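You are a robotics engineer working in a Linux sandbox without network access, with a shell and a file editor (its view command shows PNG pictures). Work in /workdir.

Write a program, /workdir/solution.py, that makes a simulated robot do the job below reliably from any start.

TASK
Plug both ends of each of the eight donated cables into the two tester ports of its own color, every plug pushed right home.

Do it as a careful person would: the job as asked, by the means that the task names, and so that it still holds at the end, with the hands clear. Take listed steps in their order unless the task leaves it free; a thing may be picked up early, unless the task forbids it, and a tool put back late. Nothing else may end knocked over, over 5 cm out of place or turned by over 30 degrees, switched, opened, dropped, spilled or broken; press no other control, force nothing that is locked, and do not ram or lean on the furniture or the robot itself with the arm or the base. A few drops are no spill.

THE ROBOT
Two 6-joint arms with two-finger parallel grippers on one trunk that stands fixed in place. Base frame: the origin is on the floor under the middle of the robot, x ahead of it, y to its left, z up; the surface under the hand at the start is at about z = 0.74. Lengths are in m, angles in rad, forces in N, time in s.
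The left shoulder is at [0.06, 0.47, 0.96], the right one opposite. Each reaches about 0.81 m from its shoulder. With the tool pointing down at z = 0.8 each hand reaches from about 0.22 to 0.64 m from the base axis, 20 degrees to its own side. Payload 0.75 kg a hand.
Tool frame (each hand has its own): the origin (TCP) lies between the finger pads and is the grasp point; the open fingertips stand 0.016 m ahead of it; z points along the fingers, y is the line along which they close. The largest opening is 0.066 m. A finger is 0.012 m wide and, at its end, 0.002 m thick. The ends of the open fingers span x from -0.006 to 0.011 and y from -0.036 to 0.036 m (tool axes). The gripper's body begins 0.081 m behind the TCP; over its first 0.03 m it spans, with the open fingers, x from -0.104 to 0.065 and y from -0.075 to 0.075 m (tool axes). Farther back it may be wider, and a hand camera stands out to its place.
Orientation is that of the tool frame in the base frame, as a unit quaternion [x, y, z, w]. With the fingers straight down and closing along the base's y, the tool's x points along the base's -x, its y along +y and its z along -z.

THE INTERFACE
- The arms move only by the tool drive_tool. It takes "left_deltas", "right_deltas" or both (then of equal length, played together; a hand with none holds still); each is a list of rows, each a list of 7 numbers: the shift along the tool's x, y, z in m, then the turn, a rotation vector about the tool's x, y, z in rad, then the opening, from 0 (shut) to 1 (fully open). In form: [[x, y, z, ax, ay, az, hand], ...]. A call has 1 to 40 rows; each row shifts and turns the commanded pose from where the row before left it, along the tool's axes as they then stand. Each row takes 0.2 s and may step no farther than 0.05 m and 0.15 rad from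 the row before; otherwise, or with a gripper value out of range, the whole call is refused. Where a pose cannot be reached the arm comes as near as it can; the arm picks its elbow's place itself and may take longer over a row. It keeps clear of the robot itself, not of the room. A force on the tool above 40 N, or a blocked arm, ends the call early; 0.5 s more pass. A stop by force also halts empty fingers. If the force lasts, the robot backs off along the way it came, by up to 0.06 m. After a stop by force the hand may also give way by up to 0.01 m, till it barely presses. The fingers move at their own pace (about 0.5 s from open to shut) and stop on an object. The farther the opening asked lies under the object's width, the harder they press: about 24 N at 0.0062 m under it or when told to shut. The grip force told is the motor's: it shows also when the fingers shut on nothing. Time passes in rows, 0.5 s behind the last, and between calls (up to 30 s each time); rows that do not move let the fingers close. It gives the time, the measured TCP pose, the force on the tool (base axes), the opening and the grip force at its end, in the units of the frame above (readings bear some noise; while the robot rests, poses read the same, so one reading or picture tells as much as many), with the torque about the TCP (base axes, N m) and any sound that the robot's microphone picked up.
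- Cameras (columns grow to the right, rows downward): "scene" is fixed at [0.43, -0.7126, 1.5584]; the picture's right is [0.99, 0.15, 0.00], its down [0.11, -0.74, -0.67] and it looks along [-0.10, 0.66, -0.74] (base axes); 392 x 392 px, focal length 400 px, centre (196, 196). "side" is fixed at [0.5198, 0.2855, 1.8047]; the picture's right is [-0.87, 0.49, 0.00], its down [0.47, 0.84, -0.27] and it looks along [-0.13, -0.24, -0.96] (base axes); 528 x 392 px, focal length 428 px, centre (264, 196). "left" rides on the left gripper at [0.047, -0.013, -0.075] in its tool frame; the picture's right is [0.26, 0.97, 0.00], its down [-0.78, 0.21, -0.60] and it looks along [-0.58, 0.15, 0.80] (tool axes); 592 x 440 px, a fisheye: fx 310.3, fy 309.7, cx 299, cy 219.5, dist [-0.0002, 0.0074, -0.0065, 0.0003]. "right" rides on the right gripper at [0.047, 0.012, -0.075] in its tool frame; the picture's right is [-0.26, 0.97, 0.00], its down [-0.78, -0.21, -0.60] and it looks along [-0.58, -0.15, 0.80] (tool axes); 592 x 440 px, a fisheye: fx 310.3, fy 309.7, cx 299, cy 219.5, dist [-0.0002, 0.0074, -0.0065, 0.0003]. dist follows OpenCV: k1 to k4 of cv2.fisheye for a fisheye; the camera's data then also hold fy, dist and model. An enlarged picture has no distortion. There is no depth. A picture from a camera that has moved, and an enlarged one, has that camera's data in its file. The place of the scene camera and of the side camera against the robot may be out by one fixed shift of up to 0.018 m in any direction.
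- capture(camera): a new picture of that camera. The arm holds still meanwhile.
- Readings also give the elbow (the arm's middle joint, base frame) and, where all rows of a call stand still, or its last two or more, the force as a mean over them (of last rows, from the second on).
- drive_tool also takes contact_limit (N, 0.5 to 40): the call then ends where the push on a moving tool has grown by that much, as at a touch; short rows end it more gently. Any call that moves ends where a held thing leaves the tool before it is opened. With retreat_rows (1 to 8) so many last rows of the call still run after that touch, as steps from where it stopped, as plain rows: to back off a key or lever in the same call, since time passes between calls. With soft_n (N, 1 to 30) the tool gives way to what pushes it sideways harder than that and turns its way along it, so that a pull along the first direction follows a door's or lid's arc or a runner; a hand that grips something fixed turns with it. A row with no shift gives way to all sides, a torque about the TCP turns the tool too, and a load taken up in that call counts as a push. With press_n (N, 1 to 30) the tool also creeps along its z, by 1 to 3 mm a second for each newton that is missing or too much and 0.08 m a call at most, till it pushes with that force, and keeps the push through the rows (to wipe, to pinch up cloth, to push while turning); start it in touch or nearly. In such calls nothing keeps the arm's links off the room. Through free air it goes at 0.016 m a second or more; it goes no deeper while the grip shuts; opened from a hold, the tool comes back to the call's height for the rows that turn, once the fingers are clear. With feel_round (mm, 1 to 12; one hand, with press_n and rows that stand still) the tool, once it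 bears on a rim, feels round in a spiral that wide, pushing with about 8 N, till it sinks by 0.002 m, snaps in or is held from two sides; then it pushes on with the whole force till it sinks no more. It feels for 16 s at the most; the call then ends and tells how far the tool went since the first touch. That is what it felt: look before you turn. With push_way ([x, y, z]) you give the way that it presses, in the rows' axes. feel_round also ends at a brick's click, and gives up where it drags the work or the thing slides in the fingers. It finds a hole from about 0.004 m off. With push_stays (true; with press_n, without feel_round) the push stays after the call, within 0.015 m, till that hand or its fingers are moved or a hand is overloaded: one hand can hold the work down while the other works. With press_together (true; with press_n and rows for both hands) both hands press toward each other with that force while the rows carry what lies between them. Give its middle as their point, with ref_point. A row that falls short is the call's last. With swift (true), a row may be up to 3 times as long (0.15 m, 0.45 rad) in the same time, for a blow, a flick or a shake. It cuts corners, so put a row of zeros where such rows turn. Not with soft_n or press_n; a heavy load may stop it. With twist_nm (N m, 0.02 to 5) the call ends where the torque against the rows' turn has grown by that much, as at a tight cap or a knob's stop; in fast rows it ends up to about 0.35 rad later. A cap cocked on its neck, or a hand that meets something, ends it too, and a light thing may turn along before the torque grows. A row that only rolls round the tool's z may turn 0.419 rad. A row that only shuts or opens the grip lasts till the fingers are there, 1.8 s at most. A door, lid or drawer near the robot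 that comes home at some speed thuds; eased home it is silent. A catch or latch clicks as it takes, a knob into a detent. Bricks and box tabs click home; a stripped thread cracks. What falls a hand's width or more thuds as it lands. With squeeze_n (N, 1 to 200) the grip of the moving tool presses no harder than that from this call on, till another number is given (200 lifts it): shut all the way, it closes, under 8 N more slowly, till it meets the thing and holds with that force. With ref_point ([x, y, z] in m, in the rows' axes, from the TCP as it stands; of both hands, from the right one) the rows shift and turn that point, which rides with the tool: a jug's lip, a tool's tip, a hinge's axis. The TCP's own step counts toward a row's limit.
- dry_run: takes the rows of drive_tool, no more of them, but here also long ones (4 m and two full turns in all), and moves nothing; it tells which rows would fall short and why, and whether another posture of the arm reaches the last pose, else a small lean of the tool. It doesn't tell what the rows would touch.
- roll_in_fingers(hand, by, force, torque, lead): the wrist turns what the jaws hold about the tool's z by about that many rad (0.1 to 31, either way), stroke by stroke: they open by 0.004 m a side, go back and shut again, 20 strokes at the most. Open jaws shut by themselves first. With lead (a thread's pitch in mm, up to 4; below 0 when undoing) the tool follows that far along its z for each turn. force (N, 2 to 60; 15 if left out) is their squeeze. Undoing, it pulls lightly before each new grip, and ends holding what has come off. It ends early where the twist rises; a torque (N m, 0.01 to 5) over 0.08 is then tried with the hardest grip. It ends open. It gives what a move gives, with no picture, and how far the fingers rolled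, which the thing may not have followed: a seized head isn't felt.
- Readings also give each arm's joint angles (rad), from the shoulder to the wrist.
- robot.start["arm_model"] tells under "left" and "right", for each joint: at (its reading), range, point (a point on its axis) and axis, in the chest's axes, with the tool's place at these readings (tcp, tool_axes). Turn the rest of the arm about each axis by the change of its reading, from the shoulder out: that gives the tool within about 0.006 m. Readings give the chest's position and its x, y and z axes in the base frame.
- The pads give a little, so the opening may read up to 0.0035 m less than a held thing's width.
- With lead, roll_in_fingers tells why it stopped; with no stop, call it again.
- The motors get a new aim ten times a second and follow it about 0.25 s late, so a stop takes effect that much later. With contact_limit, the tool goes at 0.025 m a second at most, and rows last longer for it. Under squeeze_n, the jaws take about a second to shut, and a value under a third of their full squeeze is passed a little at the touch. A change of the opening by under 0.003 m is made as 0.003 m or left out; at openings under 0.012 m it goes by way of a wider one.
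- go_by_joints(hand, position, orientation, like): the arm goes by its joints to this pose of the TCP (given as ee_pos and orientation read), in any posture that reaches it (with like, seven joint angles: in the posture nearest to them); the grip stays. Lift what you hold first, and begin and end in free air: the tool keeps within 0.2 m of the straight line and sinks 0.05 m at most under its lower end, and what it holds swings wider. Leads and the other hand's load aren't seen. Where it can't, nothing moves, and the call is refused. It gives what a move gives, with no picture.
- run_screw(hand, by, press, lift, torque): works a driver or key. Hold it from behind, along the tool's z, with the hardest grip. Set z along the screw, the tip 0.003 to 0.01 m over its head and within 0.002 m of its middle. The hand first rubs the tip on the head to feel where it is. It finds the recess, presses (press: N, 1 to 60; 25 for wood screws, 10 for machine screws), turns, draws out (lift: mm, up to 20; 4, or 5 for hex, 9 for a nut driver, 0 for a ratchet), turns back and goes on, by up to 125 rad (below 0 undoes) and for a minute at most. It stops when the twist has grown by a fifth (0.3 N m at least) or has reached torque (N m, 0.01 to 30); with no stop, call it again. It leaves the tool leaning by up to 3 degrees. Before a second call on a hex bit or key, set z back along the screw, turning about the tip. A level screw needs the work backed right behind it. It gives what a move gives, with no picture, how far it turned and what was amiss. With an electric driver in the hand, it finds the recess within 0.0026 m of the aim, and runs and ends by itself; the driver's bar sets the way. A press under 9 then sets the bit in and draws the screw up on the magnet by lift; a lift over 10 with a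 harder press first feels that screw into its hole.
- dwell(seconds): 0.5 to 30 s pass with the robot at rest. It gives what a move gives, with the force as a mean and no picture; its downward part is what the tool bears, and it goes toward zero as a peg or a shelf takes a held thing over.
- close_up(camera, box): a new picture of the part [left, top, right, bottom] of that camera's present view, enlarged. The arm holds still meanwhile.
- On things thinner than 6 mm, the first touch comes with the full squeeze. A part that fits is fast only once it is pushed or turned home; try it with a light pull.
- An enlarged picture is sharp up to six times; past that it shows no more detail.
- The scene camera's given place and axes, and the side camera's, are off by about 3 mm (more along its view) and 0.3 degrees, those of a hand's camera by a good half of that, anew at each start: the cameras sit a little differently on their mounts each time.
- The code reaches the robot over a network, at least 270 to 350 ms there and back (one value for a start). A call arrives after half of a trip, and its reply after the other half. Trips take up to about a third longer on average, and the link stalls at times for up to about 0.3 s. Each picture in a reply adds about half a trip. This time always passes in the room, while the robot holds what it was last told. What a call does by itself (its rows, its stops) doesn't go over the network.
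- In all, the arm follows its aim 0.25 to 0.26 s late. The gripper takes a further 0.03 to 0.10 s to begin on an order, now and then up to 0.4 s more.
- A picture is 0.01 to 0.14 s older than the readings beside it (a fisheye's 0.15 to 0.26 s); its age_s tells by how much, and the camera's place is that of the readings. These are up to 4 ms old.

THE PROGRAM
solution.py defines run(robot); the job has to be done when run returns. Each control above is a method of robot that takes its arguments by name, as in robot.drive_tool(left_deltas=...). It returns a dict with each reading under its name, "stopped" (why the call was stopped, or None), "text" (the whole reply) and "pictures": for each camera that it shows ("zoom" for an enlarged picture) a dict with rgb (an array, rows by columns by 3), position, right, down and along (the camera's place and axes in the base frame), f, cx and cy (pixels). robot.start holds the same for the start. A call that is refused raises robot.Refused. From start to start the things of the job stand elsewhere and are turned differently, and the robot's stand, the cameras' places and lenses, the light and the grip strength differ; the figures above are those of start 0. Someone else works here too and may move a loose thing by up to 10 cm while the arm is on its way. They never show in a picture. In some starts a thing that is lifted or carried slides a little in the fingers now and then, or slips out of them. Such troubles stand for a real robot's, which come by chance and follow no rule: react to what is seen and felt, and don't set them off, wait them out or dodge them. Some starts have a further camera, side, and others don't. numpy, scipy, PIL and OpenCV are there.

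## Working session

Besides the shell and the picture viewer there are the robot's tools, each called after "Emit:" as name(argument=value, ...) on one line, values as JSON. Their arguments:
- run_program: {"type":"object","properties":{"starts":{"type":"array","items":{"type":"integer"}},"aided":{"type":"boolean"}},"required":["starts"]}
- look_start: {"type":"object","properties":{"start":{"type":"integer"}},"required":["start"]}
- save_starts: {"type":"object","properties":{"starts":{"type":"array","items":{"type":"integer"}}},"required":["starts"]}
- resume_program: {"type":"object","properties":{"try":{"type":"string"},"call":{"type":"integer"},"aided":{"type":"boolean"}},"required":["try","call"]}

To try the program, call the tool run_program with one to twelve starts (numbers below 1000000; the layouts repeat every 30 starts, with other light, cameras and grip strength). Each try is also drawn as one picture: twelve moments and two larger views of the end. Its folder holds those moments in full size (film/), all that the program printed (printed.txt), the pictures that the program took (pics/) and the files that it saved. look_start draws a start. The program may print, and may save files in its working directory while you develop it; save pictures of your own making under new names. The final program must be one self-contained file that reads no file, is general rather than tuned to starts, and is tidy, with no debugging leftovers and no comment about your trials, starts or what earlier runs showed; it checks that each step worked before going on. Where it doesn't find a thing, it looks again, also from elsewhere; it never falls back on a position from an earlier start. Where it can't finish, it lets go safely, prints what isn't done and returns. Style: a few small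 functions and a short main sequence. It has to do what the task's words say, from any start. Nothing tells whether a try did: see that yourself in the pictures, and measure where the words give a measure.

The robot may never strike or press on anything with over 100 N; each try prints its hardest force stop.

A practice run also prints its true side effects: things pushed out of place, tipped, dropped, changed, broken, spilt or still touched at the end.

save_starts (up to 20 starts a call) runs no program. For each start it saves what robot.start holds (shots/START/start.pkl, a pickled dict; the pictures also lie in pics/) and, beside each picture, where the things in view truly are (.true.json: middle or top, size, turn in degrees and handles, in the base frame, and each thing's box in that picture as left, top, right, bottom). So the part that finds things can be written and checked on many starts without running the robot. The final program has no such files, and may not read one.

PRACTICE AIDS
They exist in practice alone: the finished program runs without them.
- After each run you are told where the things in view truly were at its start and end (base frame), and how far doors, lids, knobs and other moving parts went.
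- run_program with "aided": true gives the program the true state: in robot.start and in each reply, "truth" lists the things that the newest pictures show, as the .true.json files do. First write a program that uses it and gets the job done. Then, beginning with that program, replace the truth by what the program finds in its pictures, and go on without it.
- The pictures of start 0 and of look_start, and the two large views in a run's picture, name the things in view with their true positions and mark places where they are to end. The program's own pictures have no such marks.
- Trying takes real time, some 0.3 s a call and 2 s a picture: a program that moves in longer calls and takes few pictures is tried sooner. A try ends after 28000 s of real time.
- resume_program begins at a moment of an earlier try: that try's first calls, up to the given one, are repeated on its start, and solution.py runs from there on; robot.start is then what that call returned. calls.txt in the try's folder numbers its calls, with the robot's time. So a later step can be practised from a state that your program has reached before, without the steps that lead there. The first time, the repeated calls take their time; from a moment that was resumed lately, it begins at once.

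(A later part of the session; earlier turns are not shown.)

```bash
cd /workdir && cat src/a_base.py src/d_hand.py
```

```text
"""Plug both ends of eight cables into the tester ports of their own colour.

All work is done in the tester's frame: origin on the table under the middle of the port face,
x into the tester, y to the left, z up. Each hand camera finds its own pose from the printed face,
which corrects the arm's readings.
"""
from collections import Counter, namedtuple
from itertools import chain

import cv2
import numpy as np
from scipy import ndimage
from scipy.spatial.transform import Rotation

COLOURS = ("red", "blue", "yellow", "green", "orange", "white", "purple", "pink")
HUES = (1, 222, 46, 133, 21, None, 267, 333)
WHITE, PINK, DARK, GREY = 5, 7, 8, 9

TABLE_Z, TABLE_EDGE = 0.74, -0.3
FACE_HALF_LENGTH, FACE_BOTTOM, FACE_TOP = 0.378, 0.0012, 0.1088
PANEL_PITCH, PORT_OFFSET, PORT_Z = 0.09, 0.0225, 0.0515
PANEL_HALF, BEZEL_HALF = (0.0421, 0.01826), (0.0127, 0.0096)


# ---------------------------------------------------------------- geometry

def pose(position=(0, 0, 0), rotation=np.eye(3)):
    out = np.eye(4)
    out[:3, :3], out[:3, 3] = rotation, position
    return out


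def turn(axis, angle):
    return Rotation.from_euler(axis, angle).as_matrix()


def twist(six):
    return pose(six[:3], Rotation.from_rotvec(six[3:6]).as_matrix())


def untwist(matrix):
    return np.r_[matrix[:3, 3], Rotation.from_matrix(matrix[:3, :3]).as_rotvec()]


def inverse(matrix):
    return pose(-matrix[:3, 3] @ matrix[:3, :3], matrix[:3, :3].T)


def between(one, other, share):
    """The pose that lies this share of the straight way from one to the other."""
    spin = untwist(inverse(one) @ other)[3:]
    return pose(one[:3, 3] + share * (other - one)[:3, 3], one[:3, :3] @ Rotation.from_rotvec(share * spin).as_matrix())


def carry(matrix, points):
    return np.asarray(points) @ matrix[:3, :3].T + matrix[:3, 3]


def unit(vectors):
    return vectors / np.maximum(np.linalg.norm(vectors, axis=-1, keepdims=True), 1e-12)


def distance(one, other):
    return np.linalg.norm(one[:3, 3] - other[:3, 3])


def panel_y(colour):
    return (3.5 - colour) * PANEL_PITCH


def slopes(function, x):
    at = function(x)
    return at, np.transpose([(function(x + 1e-6 * e) - at) / 1e-6 for e in np.eye(len(x))])


def robust_fit(residuals, prior, scale, x, rounds=5):
    """Gauss-Newton from x with a Cauchy loss and a prior covariance about zero; gives the result and its covariance."""
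    stiffness = np.linalg.inv(prior)
    for _ in range(rounds):
        r, jac = slopes(residuals, x)
        weight = 1 / (scale ** 2 + r ** 2)
        normal = jac.T @ (jac * weight[:, None]) + stiffness
        x = x - np.linalg.solve(normal, jac.T @ (weight * r) + stiffness @ x)
    return x, np.linalg.inv(normal)


def spread(*sigmas):
    return np.diag(np.hstack(sigmas) ** 2)


# ---------------------------------------------------------------- pictures

class View:
    """A colour-balanced picture with its lens and its pose."""

    def __init__(self, picture, gains=None):
        axes = np.array([picture["right"], picture["down"], picture["along"]], float).T
        self.read = pose(picture["position"], Rotation.from_matrix(axes).as_matrix())
        self.pose = self.read
        self.focal = np.array([picture["f"], picture.get("fy", picture["f"])], float)
        self.centre = np.array([picture["cx"], picture["cy"]]) - 0.5
        self.dist = np.array(picture["dist"]) if picture.get("model") == "fisheye" else None
        raw = np.asarray(picture["rgb"], np.float32) / 255
        self.gains = grey_gains(raw) if gains is None else gains
        self.rgb = np.minimum(raw * self.gains, np.float32(self.gains.min()))
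        self.size = np.array(raw.shape[1::-1])

    def bend(self, angle):
        return 1 + sum(k * angle ** (2 * i + 2) for i, k in enumerate(self.dist))

    def project(self, points, at=None):
        at = self.pose if at is None else at
        d = (np.asarray(points) - at[:3, 3]) @ at[:3, :3]
        if self.dist is None:
            return d[..., :2] / np.maximum(d[..., 2:], 1e-4) * self.focal + self.centre
        radius = np.maximum(np.hypot(d[..., 0], d[..., 1]), 1e-9)
        angle = np.minimum(np.arctan2(radius, d[..., 2]), 1.5)
        return d[..., :2] * (angle * self.bend(angle) / radius)[..., None] * self.focal + self.centre

    def hit(self, pixels, height):
        """Where the rays through these pixels meet the level plane at this height."""
        flat = (np.asarray(pixels, float) - self.centre) / self.focal
        if self.dist is not None:
            radius = np.maximum(np.linalg.norm(flat, axis=-1, keepdims=True), 1e-9)
            flat = flat * np.tan(radius / self.bend(radius)) / radius
        rays = np.concatenate([flat, np.ones_like(flat[..., :1])], -1) @ self.pose[:3, :3].T
        return self.pose[:3, 3] + rays * (height - self.pose[2, 3]) / rays[..., 2:]

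    def inside(self, pixels, margin=2):
        return np.all((pixels >= margin) & (pixels <= self.size - 1 - margin), axis=-1)

    def sample(self, pixels, image=None, how=cv2.INTER_LINEAR):
        pixels = np.asarray(pixels, np.float32)
        return cv2.remap(self.rgb if image is None else image, pixels[..., 0], pixels[..., 1], how)


def grey_gains(rgb):
    top, low = rgb.max(2), rgb.min(2)
    grey = rgb[(low > 0.7 * top) & (top > 0.3) & (top < 0.93)]
    if len(grey) < 500:
        return np.ones(3, np.float32)
    tint = np.median(grey / grey.mean(1, keepdims=True), axis=0)
    return (1 / tint).astype(np.float32)


def classify(rgb):
    """Gives each pixel a cable colour, DARK or GREY. White is left to the caller: it depends on the surroundings."""
    hue, saturation, value = np.moveaxis(cv2.cvtColor(np.ascontiguousarray(rgb), cv2.COLOR_RGB2HSV), -1, 0)
    labels = np.where(value < 0.3, DARK, GREY).astype(np.uint8)
    vivid = saturation * value > 0.09
    for colour, (below, above, least) in {0: (12, 9, 0.45), 1: (20, 17, 0.35), 2: (11, 18, 0.42), 3: (25, 22, 0.3),
                                          4: (10, 12, 0.52), 6: (20, 22, 0.3), 7: (25, 14, 0.17)}.items():
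        off = (hue - HUES[colour] + 180) % 360 - 180
        labels[vivid & (off > -below) & (off < above) & (saturation > least)] = colour
    return labels


def find_steps(signal, width):
    """Strength and sub-sample place of each falling step along the rows of signal."""
    kernel = np.r_[np.ones(width), 0, -np.ones(width)] / width
    drop = ndimage.correlate1d(signal, kernel, axis=1, mode="nearest")
    before, after = np.roll(drop, 1, 1), np.roll(drop, -1, 1)
    peak = (drop >= before) & (drop > after)
    peak[:, :width + 1] = peak[:, -width - 1:] = False
    shift = 0.5 * (before - after) / np.minimum(before + after - 2 * drop, -1e-6)
    return np.where(peak, drop, 0), np.arange(signal.shape[1]) + np.clip(shift, -0.5, 0.5)


# ---------------------------------------------------------------- the arms

FULL_OPENING, TRAVEL_Z = 0.066, 0.1
FINGERS_DOWN = np.diag([-1.0, 1.0, -1.0])
FORWARD, UP = np.array([1.0, 0, 0]), np.array([0, 0, 1.0])
READY = np.array([0.3, 0.2, 1.4, 0, 1.2, 0.3])
STIFFNESS = np.array([80, 230, 220, 60, 60, 20.0])
FRICTION = np.array([0.005, 0.013, 0.009, 0.004, 0.004, 0.004])
SAG = np.array([0, -0.006, 0, 0, 0, 0])
MOST_LAG = 0.125
RUN_UP = np.array([0.016, 0.044, 0.028, 0.016, 0.016, 0.016])
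PAD = np.array([0.003, 0, 0.0135])
FINGER_TIPS = np.array([(x, y, 0.0175) for x in (0.001, 0.008) for y in (-0.012, 0.012)])
FINGER_POINTS = np.array([(0.001 - 0.027 * t, y * (0.016 + 0.019 * t), 0.0175 - 0.072 * t)
                          for t in np.linspace(0.15, 1, 9) for y in (-1, 1)])
BODY_POINTS = np.array([(x, y, z) for x in np.linspace(-0.104, 0.065, 18) for y in (-0.075, 0, 0.075) for z in (-0.081, -0.11, -0.14)])
GUARD_POINTS = np.array([(0.068 * t * k, y * (0.047 + 0.033 * min(1, 1.3 * t)) * (1 - 0.75 * k * t), 0.015 - 0.096 * t - back)
                         for t in np.linspace(0, 1, 7) for y in (-1, 1) for k in (0, 1) for back in (0, 0.02)]
                        + [(0.04, 0, -0.14), (0.068, -0.02, -0.109), (0.068, 0.02, -0.109)])
STAND_AS_READ, STAND_AS_SEEN = (0.181, 0.843), (0.187, 0.835)


class Setback(Exception):
    """A step didn't work out; the hand lets go and the job goes on from a fresh look."""


class Mirage(Setback):
    """What was taken for a plug from afar isn't there."""


class Jam(Setback):
    """The fingers didn't get down beside a plug."""


def tool_pose(position, yaw=0.0, tilt=0.0):
    """The fingers point down, leaning forward by tilt, with the camera behind them."""
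    return pose(position, turn("z", yaw) @ turn("y", -tilt) @ FINGERS_DOWN)


def shifted(where, shift):
    return pose(shift) @ where


def at_height(where, height):
    return shifted(where, UP * (height - where[2, 3]))


def is_clear(tool):
    """Whether the hand keeps off the tester and the table, and its body off the plugs that are in."""
    x, y, z = carry(tool, np.vstack([FINGER_POINTS, BODY_POINTS])).T
    blocked = (x > -0.003) & (z < FACE_TOP + 0.003)
    blocked[len(FINGER_POINTS):] |= ((x > -0.045) & (z < PORT_Z + 0.014))[len(FINGER_POINTS):]
    return z.min() > 0.004 and not np.any(blocked & (abs(y) < FACE_HALF_LENGTH + 0.01))


def is_off_stand(tool, front, top):
    """Whether the hand at this pose (base frame) keeps off the robot's own stand."""
    x, _, z = carry(tool, GUARD_POINTS).T
    return not np.any((x < front) & (z < top))


def is_upright(angles):
    """Whether the wrist is bent its usual way."""
    return angles[4] > 0.18 and abs(angles[3]) < (1.1 if angles[2] > 2.2 else 1.7)


class Hand:
    """One arm, its camera and the plug that it holds.

    Poses are in the tester's frame, but for read and aim, which are the robot's own, and held, which is in the tool's.
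    """

    def __init__(self, robot, side, filled):
        self.robot, self.side, self.filled, self.chain = robot, side, filled, Chain(robot.start, side)
        self.sign = 1 if side == "left" else -1
        self.snapped = self.parked = False
        self.plug = self.held = None
        self.bias, self.efforts = 0.0003, {}
        self.take(robot.start)
        self.aim, self.opening = self.read, FULL_OPENING
        self.view, self.seen_from = self.find_tester(), self.angles
        self.calibration = Calibration(self.chain, self.view)
        self.calibration.learn(self.view, self.angles)
        self.base = self.calibration.origin()

    def find_tester(self):
        """A view of the tester with its pose set; the camera is swung about till the tester shows."""
        reply = self.robot.start
        for lean, spin in ((-0.3, 0), (0, 0.4), (0, -0.8), (0.5, 0), (0, 0.8), (-0.2, -0.4)):
            view = View(reply["pictures"][self.side])
            if locate_tester(view) > 60:
                return view
            self.drive([np.array([0, 0, 0, 0, lean, spin]) / 8] * 8)
            reply = self.robot.capture(camera=self.side)
        raise Setback("the tester can't be found")

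    def take(self, reply):
        self.reply = reply
        self.read = pose(reply[self.side + "_ee_pos"], Rotation.from_quat(reply[self.side + "_orientation"]).as_matrix())
        self.angles = self.chain.solve(self.read, np.array(reply[self.side + "_joint angles"])[self.chain.used])[0]
        self.width, self.wrench = reply[self.side + "_width"], np.r_[reply[self.side + "_force"], reply[self.side + "_torque"]]
        self.snapped |= any(line.startswith("heard") and "snap" in line for line in reply["text"].splitlines())

    @property
    def pose(self):
        return self.calibration.tool(self.angles)

    def angles_for(self, target, near=None):
        return self.calibration.angles(target, self.angles if near is None else near)[0]

    def effort(self, tool):
        """How hard a pose is to work in: chiefly the joints' friction as a force at the tool."""
        if not is_clear(tool) or not is_off_stand(inverse(self.base) @ tool, *STAND_AS_SEEN):
            return np.inf
        angles, miss = self.calibration.angles(tool, READY)
        read, jac = self.chain.forward(angles)
        if miss > 1e-4 or not is_upright(angles) or angles[2] > 2.8 or abs(angles[5]) > 2.9 or not is_off_stand(read, *STAND_AS_READ):
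            return np.inf
        levers = np.linalg.norm(np.linalg.pinv(jac)[:, :3], axis=1)
        return levers @ (STIFFNESS * FRICTION) + 30 * max(0, 0.45 - angles[4])

    def first_easy(self, tools):
        return min(tools, key=lambda tool: min(self.effort(tool), 1000) // 35)

    def drive(self, steps, **options):
        """Gives the reason if the move was stopped."""
        self.parked = False
        for first in range(0, len(steps), 40):
            rows = [[float(v) for v in (*step, self.opening / FULL_OPENING)] for step in steps[first:first + 40]]
            self.take(self.robot.drive_tool(**{self.side + "_deltas": rows}, **options))
            for row in rows:
                self.aim = self.aim @ twist(row)
            if self.reply["stopped"] or any(words in self.reply["text"] for words in ("out of reach", "now the measured one")):
                self.aim = self.read
                break
        return self.reply["stopped"]

    def command(self, *postures, stride=0.025, rest=1, **options):
        """Sends the tool along straight lines through the poses of these joint angles."""
        now, steps = self.aim, []
        for angles in postures:
            target = self.chain.forward(angles)[0]
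            count = int(max(distance(now, target) / stride, np.linalg.norm(untwist(inverse(now) @ target)[3:]) / 0.1)) + 1
            line = [between(now, target, share) for share in np.linspace(0, 1, count + 1)]
            steps += [untwist(inverse(one) @ other) for one, other in zip(line, line[1:])]
            now = target
        return self.drive(steps + [np.zeros(6)] * rest, **options)

    def bear(self, goal, **options):
        """Commands a posture beyond what the tool touches, but no farther than the joints take without a stop."""
        before, force = self.read, np.linalg.norm(self.wrench[:3])
        stopped = self.command(self.angles + np.clip(goal - self.angles, -MOST_LAG, MOST_LAG), **options)
        if not stopped and force > 24 and np.linalg.norm(self.wrench[:3]) < 6 and distance(before, self.read) < 0.003:
            self.aim, stopped = self.read, "the robot has eased off by itself"
        return stopped

    def follow(self, *postures, **options):
        if self.command(*postures, **options):
            raise Setback(self.reply["stopped"])

    def path(self, start, target):
        """Postures that lead straight to target. Where the wrist would flip over on the way, it turns evenly instead."""
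        goal = self.angles_for(target, start)
        if abs(goal - start).max() > 0.5:
            goal = min((self.calibration.angles(target, near) for near in (READY, start)),
                       key=lambda solved: (solved[1] > 1e-4, not is_upright(solved[0])))[0]
        shares = np.linspace(0, 1, int(abs(goal - start)[3:].max() / 0.25) + 2)[1:-1]
        line = [(between(self.calibration.tool(start), target, share), start + share * (goal - start)) for share in shares]
        straight = [(self.angles_for(tool, even), even) for tool, even in line]
        if all(is_upright(angles) and abs(angles - even).max() < 0.5 for angles, even in straight):
            return [goal]
        print("   even path", np.round(start, 2), np.round(goal, 2))  #DEV
        return [self.angles_for(pose(tool[:3, 3], self.calibration.tool(even)[:3, :3]), even) for tool, even in line] + [goal]

    def move(self, *targets, **options):
        """Goes through these poses to within some millimetres, leading each joint by its usual friction."""
        postures = [self.angles]
        for target in targets:
            postures += self.path(postures[-1], target)
        self.follow(*(angles + SAG + FRICTION * np.clip((angles - last) / 0.004, -1, 1)
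                      for last, angles in zip(postures, postures[1:])), **options)
        if self.misses(targets[-1]) > 0.008:  #DEV
            print("   missed by %.0f" % (1000 * self.misses(targets[-1])), LOG["calls"], self.reply["text"].split("time_s")[0][:300])  #DEV
        if self.misses(targets[-1]) > 0.025:
            raise Setback("the arm fell short")

    def bring(self, *places, stride=0.015):
        """Takes the held plug through these poses."""
        self.move(*(place @ inverse(self.held) for place in places), stride=stride)

    def straighten(self, target):
        """Goes to target by the joints, into the usual posture."""
        angles = self.angles_for(target, READY)
        tool, like = self.chain.forward(angles)[0], np.zeros(7)
        like[self.chain.used] = angles
        self.take(self.robot.go_by_joints(hand=self.side, position=tool[:3, 3].tolist(), like=like.tolist(),
                                          orientation=Rotation.from_matrix(tool[:3, :3]).as_quat().tolist()))
        self.aim = tool
        self.travel(target)

    def travel(self, target):
        """Goes to target over everything that lies or hangs in front of the tester.

        What it misses by in free air shows how the robot's commanded pose has drifted from aim.
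        """
        self.move(*(at_height(end, TRAVEL_Z) for end in (self.pose, target) if end[2, 3] < TRAVEL_Z - 0.02), target)
        drift = self.angles - self.angles_for(target)
        self.aim = self.chain.forward(self.chain.solve(self.aim, self.angles)[0] + 0.4 * drift)[0]

    def misses(self, target):
        return np.linalg.norm(untwist(inverse(target) @ self.pose) * (1, 1, 1, 0.04, 0.04, 0.04))

    def arrive(self, target, way, tolerance, tries=4):
        """Comes to target along way, again and again, till the joints' friction is made up for.

        Gives the joint lead that does so.
        """
        goal = self.angles_for(target)
        signs = np.sign(self.angles_for(shifted(target, 0.003 * way), goal) - goal)
        lead, run_up = SAG + FRICTION * signs, RUN_UP * signs
        for _ in range(tries):
            self.follow(goal + lead - run_up, goal + lead, stride=0.01, soft_n=30)
            lead = lead + goal - self.angles
            if self.misses(target) < tolerance:
                break
        return lead

    def grip(self, opening):
        self.opening = opening
        self.drive([np.zeros(6)] * 3)

    def look(self):
        self.view, self.seen_from = View(self.robot.capture(camera=self.side)["pictures"][self.side]), self.angles
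        self.calibration.learn(self.view, self.angles)
        return self.view

    def look_at(self, point, half):
        """An enlarged picture of what lies within half (m) of the point."""
        view = self.view
        camera = self.pose @ inverse(self.calibration.tool(self.seen_from)) @ view.pose
        size = min(half * view.focal[0] / np.linalg.norm(point - camera[:3, 3]), 200)
        centre = np.clip(view.project(point, camera), size, view.size - size)
        box = [int(v) for v in np.r_[centre - size, centre + size]]
        zoom = View(self.robot.close_up(camera=self.side, box=box)["pictures"]["zoom"], view.gains)
        zoom.pose = self.calibration.camera(zoom, self.angles)
        return zoom
```

```bash
cd /workdir && cat src/e_plan.py src/y_dev.py; cat /tmp/sub.py; cat /tmp/t22.py; cat tools/go.sh tools/final.sh
```

```text
# ---------------------------------------------------------------- planning

Plug = namedtuple("Plug", "colour kind where")
Port = namedtuple("Port", "colour side")
TILTS = np.radians(np.arange(10, 46, 5))
ALL_TILTS = np.radians([-30, -20, -10, 0, 7, 15, 22, 30, 40])
ON_BODY, ON_SLEEVE = -0.002, -HALF_BODY - 0.007
LANE_HALF, LOOP_X, BACK_X = 0.05, -0.19, -0.215
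HARDEST = 90


def ports_of(colour):
    return [Port(colour, 1), Port(colour, -1)]


def port_pose(port):
    return pose([0, panel_y(port.colour) + port.side * PORT_OFFSET, PORT_Z])


def port_kind(port):
    return PORT_KINDS[port.colour][port.side < 0]


def seated(port, depth=None, roll=0.0, yaw=0.0, droop=0.0):
    """The pose of a port's plug with its tip this deep in; right home if no depth is given."""
    tip = port_kind(port).tip
    return (port_pose(port) @ twist([0, 0, 0, 0, -droop, yaw])
            @ pose([(tip if depth is None else depth) - tip - HALF_BODY, 0, 0], turn("x", roll)))


def tip_of(where, port):
    """Where the tip of a plug is, from the mouth of its port."""
    return carry(inverse(port_pose(port)) @ where, [HALF_BODY + port_kind(port).tip, 0, 0])


def heading(where):
    return np.arctan2(where[1, 0], where[0, 0])


def roll_of(where):
    return np.arctan2(where[2, 1], where[2, 2])


def top_up(where, kind):
    """The pose, rolled about the plug's axis so that its z leaves the side that is most nearly on top."""
    roll = roll_of(where)
    return where @ pose(rotation=turn("x", -roll if kind.round else -np.pi / 2 * round(roll / (np.pi / 2))))


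def hold(tilt, along=ON_BODY):
    """The tool's pose in the frame of a plug that lies between the pads."""
    return tool_pose([along, 0, 0], 0, tilt) @ pose(-PAD)


def grip_pose(where, tilt, along=ON_BODY):
    tool = where @ hold(tilt, along)
    return shifted(tool, where[:3, 2] / where[2, 2] * max(0, 0.0015 - carry(tool, FINGER_TIPS)[:, 2].min()))


def in_lane(points, colour):
    """Whether a plug there would lie under this colour's cable once that is plugged in."""
    return (abs(points[..., 1] - panel_y(colour)) < LANE_HALF) & (points[..., 0] > LOOP_X)


def sweeps(plug, other):
    """Whether this plug's cable would drag the other plug along on its way to its lane."""
    way = panel_y(plug.colour) - plug.where[1, 3]
    ahead, aside, _ = carry(inverse(plug.where), other.where[:3, 3])
    return (abs(way) > 0.06 and other.where[0, 3] > LOOP_X and ahead < 0.03 and np.sign(way) * aside > -0.008
            and way * (panel_y(plug.colour) - other.where[1, 3]) > 0 and abs(heading(plug.where)) < 1.2)


def port_efforts(hand, port, holding=hold):
    """For each tilt of the fingers, the least effort of pushing the plug in and the roll that gives it."""
    rolls = np.radians([0, -12, 12, -24, 24] if port_kind(port).round or holding is not hold else [0])
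    return [min((hand.effort(seated(port, None, roll) @ holding(tilt)) + 6 * abs(roll) + 3 * abs(tilt - 0.4), roll)
                for roll in rolls) for tilt in TILTS]


def grip_effort(hand, where, tilt, along=ON_BODY):
    """The effort of holding a plug on the table; more, the deeper the fingers' flanks reach into the plugs that are in."""
    tool = grip_pose(where, tilt, along)
    points = [port_pose(port)[:3, 3] - x * FORWARD for port in hand.filled for x in np.linspace(0.005, 0.07, 8)]
    x, y, z = carry(inverse(tool), np.reshape(points, (-1, 3))).T
    return hand.effort(tool) + 3000 * np.minimum(0.031 - 0.42 * z - abs(y), 0.02 - 0.35 * z - abs(x - 0.002)).max(initial=0)


def can_carry(hand, where, place, tilt, along=ON_BODY):
    """Whether the arm keeps a good posture while it turns a plug from one pose to the other."""
    shares = np.linspace(0, 1, int(abs(heading(inverse(where) @ place)) / 0.35) + 2)[1:-1]
    return all(hand.effort(at_height(between(where, place, share), 0.02) @ hold(tilt, along)) < np.inf for share in shares)


def plan_insertion(hand, where, port):
    """The effort, tilt and roll with which this hand best takes a plug and pushes it in."""
    options = sorted((max(effort, 0.75 * grip_effort(hand, where, tilt)) + 0.2 * effort, tilt, roll)
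                     for tilt, (effort, roll) in zip(TILTS, hand.efforts[port]) if effort < np.inf)
    return next((option for option in options if option[0] < np.inf and can_carry(hand, where, seated(port, -0.045), option[1])),
                (np.inf, 0, 0))


def skewed(where, skew):
    """The pose, turned and rolled by up to skew toward lying straight ahead and flat."""
    yaw, roll = np.clip([heading(where), roll_of(where)], -skew, skew)
    return pose(where[:3, 3], turn("z", -yaw) @ where[:3, :3] @ turn("x", -roll))


def plan_handling(hand, where, place=None, along=ON_BODY):
    """The effort, tilt and skew with which this hand best takes a plug and lays it down at place.

    Fingers that stand askew turn the plug as they shut.
    """
    laying = [0 if place is None else grip_effort(hand, place, tilt, along) for tilt in ALL_TILTS]
    options = sorted((max(grip_effort(hand, skewed(where, skew), tilt, along), 1.5 * other - 15) + 3 * abs(tilt - 0.2) + 40 * skew, tilt, skew)
                     for skew in (0, 0.4, 0.8) for tilt, other in zip(ALL_TILTS, laying) if other < np.inf)
    return next(((effort, tilt, skew) for effort, tilt, skew in options
                 if effort < HARDEST and (place is None or can_carry(hand, skewed(where, skew), place, tilt, along))), (HARDEST, 0, 0))


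def half_width(kind, along):
    return 0.0045 if along < -HALF_BODY else kind.width / 2


def finger_gaps(table, plug, along):
    """How much of the table is free on the left and on the right of a plug, where the fingers come down."""
    gaps = np.arange(0.0015, 0.0121, 0.0005)
    x, y = np.meshgrid(along + np.linspace(-0.007, 0.006, 14), half_width(plug.kind, along) + gaps)
    taken = [table.read(table.things, carry(plug.where, np.dstack([x, side * y, 0 * x]))).mean(1) > 0.2 for side in (1, -1)]
    return np.array([gaps[np.argmax(np.r_[row[:-1], True])] for row in taken])


def plan_grip(table, plug, jammed):
    """The place along a plug where the fingers have the most room; on its sleeve only if its body is hemmed in."""
    costs = {ON_BODY: 0, -0.005: 0.4, 0.001: 0.4, -0.008: 1, ON_SLEEVE: -100 if jammed else 7}
    for along in costs:
        gaps = finger_gaps(table, plug, along)
        costs[along] += np.sum((500 * np.maximum(0.0085 - gaps, 0)) ** 2 + 15 * (gaps < 0.005))
    return min(costs, key=costs.get)


# DEV
import pickle, time, sys, traceback
np.set_printoptions(precision=2, suppress=True, linewidth=200)
LOG = {"pics": {}, "calls": 0, "t0": time.time()}


def fmt(T):
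    return np.round(np.r_[T[:3, 3] * 1000, np.degrees(Rotation.from_matrix(T[:3, :3]).as_euler("xyz"))], 1)


def mark(bench):
    robots = [h.robot for h in bench.hands]
    for h in bench.hands:
        h.robot = None
    tables, bench.tables = bench.tables, []
    views = [h.view for h in bench.hands]
    import copy
    for h in bench.hands:
        h.view = copy.copy(h.view); h.view.rgb = None; h.reply = {k: v for k, v in h.reply.items() if k != "pictures"}
    state = pickle.dumps(bench)
    for h, v in zip(bench.hands, views):
        h.view = v
    bench.tables = tables
    for h, r in zip(bench.hands, robots):
        h.robot = r
    import zlib
    open("state_%d.z" % LOG["calls"], "wb").write(zlib.compress(state, 1))
    pickle.dump(LOG, open("log.pkl", "wb"))
    return "call %d real %d" % (LOG["calls"], time.time() - LOG["t0"])


class Counted:
    def __init__(self, robot):
        self.robot, self.start, self.Refused = robot, robot.start, robot.Refused

    def __getattr__(self, name):
        def call(**kw):
            LOG["calls"] += 1
            return getattr(self.robot, name)(**kw)
        return call


def logged(method):
    def wrapped(hand, *args):
        view = method(hand, *args)
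        LOG["pics"][LOG["calls"]] = dict(pose=view.pose, tool=hand.pose, gains=view.gains, side=hand.side, kind=method.__name__, args=args)
        return view
    return wrapped


def draw(kind, *wheres):
    LOG["pics"][max(LOG["pics"])]["draw"] = [(kind, w, c) for w, c in zip(wheres[::-1], ((0, 255, 255), (255, 0, 255)))]


_drive = Hand.drive


def drive(hand, steps, **options):
    before = hand.angles
    out = _drive(hand, steps, **options)
    import re
    for line in hand.reply["text"].splitlines():
        key = re.sub(r"[-\d.,\[\] ]+", " ", line)[:150]
        LOG.setdefault("texts", {}).setdefault(key, []).append(LOG["calls"])
    LOG.setdefault("drives", []).append(dict(call=LOG["calls"], side=hand.side, before=before, aim=hand.chain.solve(hand.aim, hand.angles)[0],
        angles=hand.angles, wrench=hand.wrench, held=hand.held, plug=hand.plug, snapped=hand.snapped, options=options, rows=len(steps), t=hand.reply["time_s"], real=time.time(), pose=hand.pose, width=hand.width, stopped=out))
    return out


Hand.drive = drive
Hand.look, Hand.look_at = logged(Hand.look), logged(Hand.look_at)
_run = run


def run(robot):
    globals().update(ORDER=LOG.get("order", ORDER), ROUNDS=LOG.get("rounds", ROUNDS))
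    try:
        _run(Counted(robot))
    finally:
        print("cpu %d" % time.process_time())
        print((" " * 100 + "\n") * 40)
        pickle.dump(LOG, open("log.pkl", "wb"))


def resume(robot):
    """DEV: goes on from a saved state."""
    import zlib, io, sys
    class U(pickle.Unpickler):
        def find_class(self, module, name):
            return super().find_class(__name__ if module.startswith("core") else module, name)
    robot = Counted(robot)
    bench = U(io.BytesIO(zlib.decompress(open(LOG["resume"], "rb").read()))).load()
    LOG["calls"] = int(LOG["resume"].split("_")[-1][:-2])
    bench.jams = []
    bench.presses = getattr(bench, "presses", Counter())
    bench.begun = getattr(bench, "begun", set()) - set(LOG["order"])
    for hand in bench.hands:
        hand.robot, hand.filled = robot, bench.filled
        hand.base = bench.base()
        if True:
            hand.efforts = {port: port_efforts(hand, port) for port in PORTS}
    try:
        for colour in LOG["order"]:
            if colour not in bench.begun or LOG.get("again"):
                plug_cable(bench, colour)
        survives(bench, Bench.use, None)
        for port in PORTS:
            if port not in bench.home and port.colour in LOG["order"]:
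                print(f"Not done: the {COLOURS[port.colour]} plug in the {'left' if port.side > 0 else 'right'} port isn't home.")
    finally:
        print("cpu %d" % time.process_time())
        print((" " * 100 + "\n") * 40)
        pickle.dump(LOG, open("log.pkl", "wb"))
def sub(path, old, new, count=1):
    s=open(path).read()
    assert s.count(old)>=1, (path, old)
    assert count!=1 or s.count(old)==1, (path, old, s.count(old))
    open(path,'w').write(s.replace(old,new))
import sys; sys.path[:0]=['/workdir','/workdir/tools']
from dev import *
from core import *
import core, zlib
for name,n in (('032_start96',673),('032_start69',702)):
    b=unpickle(zlib.decompress(open(folder(name)+'/state_%d.z'%n,'rb').read()))
    P=pictures(name)
    b.tables=[TableMap(view_of(P[k])) for k in range(n+1,n+8) if k in P and P[k][1]['kind']=='look' and abs(P[k][1]['tool'][2,3]-0.19)<0.015]
    for h in b.hands: h.base=b.base()
    print(caught_in(b,5), caught_in(b,4))
    b.plugs=[Plug(5,USB_C,w) for s,w in spot_plugs(b.tables[1],5)]
    print([fmt(p.where) for p in b.plugs])
    core.inspect=lambda hand,plug:(plug,b.tables[1])
    def pick(hand,plug,table,tilt,skew,along):
        print('pick',hand.side,fmt(plug.where),tilt,skew,along); hand.plug=plug; hand.held=inverse(hold(tilt)); hand.angles=hand.angles_for(grip_pose(plug.where,tilt),READY)
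    core.pick=pick
    def bring(hand,*places,stride=0):
        print([ (fmt(p)[[0,1,2,5]].tolist(), round(hand.effort(p@inverse(hand.held)))) for p in places]); hand.angles=hand.angles_for(places[-1]@inverse(hand.held),READY)
    Hand.bring=bring; Hand.look=lambda h:None; core.let_go=lambda h:None; Bench.use=lambda b,h:h
    class R: capture=staticmethod(lambda **k:None)
    for h in b.hands: h.robot=R
    unhook(b,5,3)
#!/bin/bash
# freeze the present build and point solution.py at it; extra lines from $1
cd /workdir; bash tools/build.sh; python3 -c "import core" || exit 1
n=core_$(date +%d%H%M%S); cp core.py frozen/$n.py
printf "import sys; sys.path[:0]=['/workdir/frozen']\nfrom $n import *\n$1\n" > solution.py; cat solution.py
#!/bin/bash
# builds the self-contained program as final.py; with "go" also installs it as solution.py
cd /workdir; cat src/[a-x]_*.py | grep -v '#DEV$' > final.py
python3 -c "import final" || exit 1
grep -n 'LOG\|DEV\|fmt(\|draw(' final.py; awk 'length>140{print FILENAME": "FNR" long"}' final.py; wc -l final.py
[ "$1" = go ] && cp final.py solution.py && cp final.py frozen/final_$(date +%d%H%M%S).py
exit 0
```

```bash
cd /workdir && cp -r src src_v7 && python3 tools/sum.py 033 | cut -c1-260 | head -80; grep -l unhook runs/033_*/printed.txt
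```

```text
tart104 real 2035 ['cpu 71'] {'clear': 6, 'moves': 12, 'insert': 20, 'snap': 16, 'wait': 1, 'spread': 1, 'press': 2} OK
      gre@602:stopped in row 12 (right hand): th; whi@854:the fingers don't hold the plug by x4
tart116 real 1695 ['cpu 50'] {'clear': 4, 'moves': 5, 'insert': 17, 'snap': 16, 'spread': 1, 'wait': 1, 'press': 2} OK
      yel@265:the plug doesn't show in the finge
tart117 real 1744 ['cpu 62'] {'clear': 8, 'moves': 10, 'insert': 16, 'snap': 16, 'wait': 1, 'spread': 1, 'press': 2} OK
      
tart126 real 2024 ['cpu 65'] {'clear': 5, 'moves': 13, 'insert': 17, 'snap': 16, 'spread': 2, 'press': 1} OK
      whi@905:the arm fell short 
tart134 real 1729 ['cpu 62'] {'clear': 6, 'moves': 11, 'insert': 16, 'snap': 16, 'wait': 1, 'spread': 1} OK
      gre@553:stopped in row 12 (right hand): th; whi@697:stopped in row 26 (right hand): th
tart146 real 1790 ['cpu 51'] {'clear': 4, 'moves': 6, 'insert': 17, 'snap': 16, 'spread': 1, 'wait': 1, 'press': 1} OK
      
start63 real 1725 ['cpu 57'] {'clear': 5, 'moves': 8, 'insert': 16, 'snap': 16, 'spread': 3, 'press': 5, 'wait': 1} OK
      
start69 real 2150 ['cpu 61'] {'clear': 4, 'moves': 10, 'insert': 18, 'snap': 16, 'press': 1, 'spread': 2} OK
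      whi@710:the plug won't go in 
start72 real 1974 ['cpu 69'] {'clear': 6, 'moves': 13, 'insert': 16, 'snap': 16, 'spread': 2, 'wait': 1, 'press': 1} OK
      
start93 real 1524 ['cpu 50'] {'clear': 5, 'moves': 8, 'insert': 16, 'snap': 16, 'spread': 3, 'wait': 1} OK
      
start96 real 1954 ['cpu 66'] {'clear': 5, 'moves': 15, 'insert': 16, 'snap': 16, 'spread': 2} OK
      whi@778:the arm fell short ; ora@961:mirage
start99 real 1847 ['cpu 56'] {'clear': 4, 'moves': 8, 'insert': 16, 'snap': 16, 'press': 2, 'spread': 1} OK
      
Counter({"the fingers don't hold the plu": 4, 'stopped in row 12 (right hand)': 2, 'the arm fell short ': 2, "the plug doesn't show in the f": 1, 'stopped in row 26 (right hand)': 1, "the plug won't go in ": 1, 'mirage': 1})
runs/033_start104/printed.txt
runs/033_start126/printed.txt
runs/033_start134/printed.txt
runs/033_start69/printed.txt
runs/033_start96/printed.txt
runs/033_start99/printed.txt
```

```bash
cd /workdir && for r in 033_start96 033_start69 033_start134; do echo == $r; grep -n -A22 'unhook' runs/$r/printed.txt | cut -c1-200 | head -60; done
```

```text
== 033_start96
236: unhook from green
237-  fits [0.94 0.88 0.86 0.35 0.49]
238-  inspect USB-C [-167.2  -76.4    5.1    0.    -0.   -66.3] share 0.94
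239-  to [-215. -420.    0.] right tilt -10 skew 0
240-  at grip [ 0.6  0.3 -0.6 -0.2  0.1  0.2] None
241-  width 12.8 of 14.0 along -2.0 gaps [12. 12.]
242-  high [-215. -420.  300.    0.    0.    0.] [ 0.  2. -5.] width 12.8
243-white t=1149 call 711 real 1254
244- survey 4
245-  fits [0.39 0.86 0.4  0.86 0.02]
246-  fits [0.23 0.86 0.52 0.86 0.58]
247-  fits [0.35 0.86 0.57 0.86 0.53]
248-  fits [0.23 0.86 0.52 0.86 0.58]
249-  fits [0.22 0.86 0.52 0.75 0.57]
250-  inspect USB-C [-259.2 -343.3   14.9   29.3   42.4   43.5] share 0.86
251-  to [-135. -110.    0.] right tilt 14 skew 0
252-  at grip [-0.2  0.  -0.1  0.   0.3 -0.2] None
253-  width 12.8 of 14.0 along -2.0 gaps [12. 12.]
254-white t=1190 call 730 real 1321
255- survey 2 whi(-139 -112 -15) whi(-270 -254 -67)
256-  fits [0.94 0.88 0.34 0.34 0.55]
257-  inspect USB-C [-140.5 -111.7    5.1   -0.    -0.   -18.5] share 0.94
258-  insert Port(colour=5, side=1) right effort 26 tilt 25 roll 0
== 033_start69
216: unhook from green
217-  fits [0.88 0.85 0.76 0.76 0.74]
218-  inspect USB-C [-115.  -105.6    5.1    0.    -0.   -67.9] share 0.89
219-  to [-215. -420.    0.] right tilt 0 skew 0
220-  at grip [-0.3  0.2 -0.4 -0.3  0.1  0.1] None
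221-  width 12.9 of 14.0 along -2.0 gaps [12. 12.]
222-  high [-215. -420.  300.    0.    0.    0.] [ 0.  1. -5.] width 12.9
223-white t=1095 call 682 real 1233
224- survey 6 ora(-215 38 7)
225-  fits [0.73 0.64 0.57 0.64 0.54]
226-  fits [0.74 0.63 0.53 0.57 0.52]
227-  fits [0.73 0.64 0.56 0.6  0.52]
228-  fits [0.73 0.65 0.56 0.62 0.53]
229-  fits [0.51 0.42 0.44 0.39 0.47]
230-  inspect USB-C [-209.4 -418.3    5.2    0.    -0.     3.2] share 0.74
231-  to [-135. -110.    0.] right tilt 0 skew 0
232-  at grip [ 0.2 -0.3 -0.5 -0.1  0.3  0.3] None
233-  width 12.9 of 14.0 along -8.0 gaps [ 6.5 12. ]
234-white t=1154 call 710 real 1278
235- survey 2 ora(-212 40 15) whi(-141 -115 0) whi(-248 -172 -105)
236-  fits [0.89 0.88 0.67 0.21 0.46]
237-  inspect USB-C [-144.7 -114.4    5.1    0.     0.     4.3] share 0.89
238-  insert Port(colour=5, side=1) right effort 31 tilt 45 roll 0
== 033_start134
240: unhook from green
241-  fits [0.83 0.84 0.5  0.85 0.64]
242-  fits [0.83 0.84 0.52 0.85 0.63]
243-  fits [0.83 0.84 0.63 0.85 0.64]
244-  fits [0.83 0.84 0.6  0.84 0.63]
245-  fits [0.83 0.85 0.53 0.77 0.66]
246-  inspect USB-C [ -87.  -103.     6.5    9.3   -1.1  -57.1] share 0.85
247-  to [-215. -420.    0.] right tilt 0 skew 0
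248-  at grip [-0.1  0.6 -0.   0.  -0.1  0.1] None
249-  width 13.0 of 14.0 along -2.0 gaps [12. 12.]
250-  high [-215. -420.  300.    0.    0.    0.] [ 1. -0. -4.] width 13.0
251-white t=1185 call 697 real 1302
252- survey 4 ora(-209 18 -15)
253-  fits [0.81 0.78 0.56 0.6  0.55]
254-  fits [0.67 0.63 0.65 0.58 0.64]
255-  fits [0.82 0.81 0.56 0.61 0.59]
256-  fits [0.82 0.78 0.56 0.61 0.55]
257-  fits [0.7  0.63 0.66 0.65 0.68]
258-  inspect USB-C [-275.6 -398.1    5.1    0.     0.    55.8] share 0.82
259-  to [-185. -110.    0.] right tilt -20 skew 45
260-  at grip [-0.5 -0.3  0.5  0.  -0.1  0.3] None
261-  width 28.5 of 14.0 along -2.0 gaps [12. 12.]
262-  SETBACK stopped in row 26 (right hand): the force on the tool passed its limit at 40 N (the readings are from after the stop); the commanded pose is now the measured one 
```

```bash
cd /workdir && cat tools/maps.py; python3 tools/maps.py 033_start96 690-830 -450 100 4 1.0 && echo done
```

```text
"""usage: maps.py run calls [y0 y1] [cols] -> v/a.png: top views of full pictures"""
import sys; sys.path[:0]=['/workdir','/workdir/tools']
from dev import *
import core
P=pictures(sys.argv[1]); want=set()
for part in sys.argv[2].split(','):
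    a=[int(x) for x in part.split('-')]; want|=set(range(a[0],a[-1]+1))
y0,y1=(float(sys.argv[3]),float(sys.argv[4])) if len(sys.argv)>4 else (-450,450)
cols=int(sys.argv[5]) if len(sys.argv)>5 else 3
ims=[]; last=-9
for n,(f,e) in P.items():
    if n in want and e['kind']=='look' and abs(e['tool'][2,3]-0.19)<0.015 and e['tool'][0,3]<-0.235:
        v=view_of((f,e)); x,y=np.meshgrid(np.arange(20,-380,-1.)/1000,np.arange(y1,y0,-1.)/1000,indexing='ij')
        im=v.sample(v.project(np.dstack([x,y,0*x+0.004]))); im=(np.clip(im/np.percentile(im,99.5),0,1)*255).astype(np.uint8)
        for yy in range(int(np.ceil(y0/100))*100,int(y1),100): cv2.putText(im,str(yy),(int(y1-yy)-10,395),0,0.35,(0,255,255),1); cv2.line(im,(int(y1-yy),380),(int(y1-yy),386),(0,255,255))
        for xx in (100,200,300): cv2.line(im,(0,20+xx),(6,20+xx),(0,255,255))
        cv2.putText(im,str(n),(3,15),0,0.5,(0,255,255),1); ims.append(im)
save(grid(ims,cols),"v/a.png",float(sys.argv[6]) if len(sys.argv)>6 else 0.7); print(len(ims))
5
done
```

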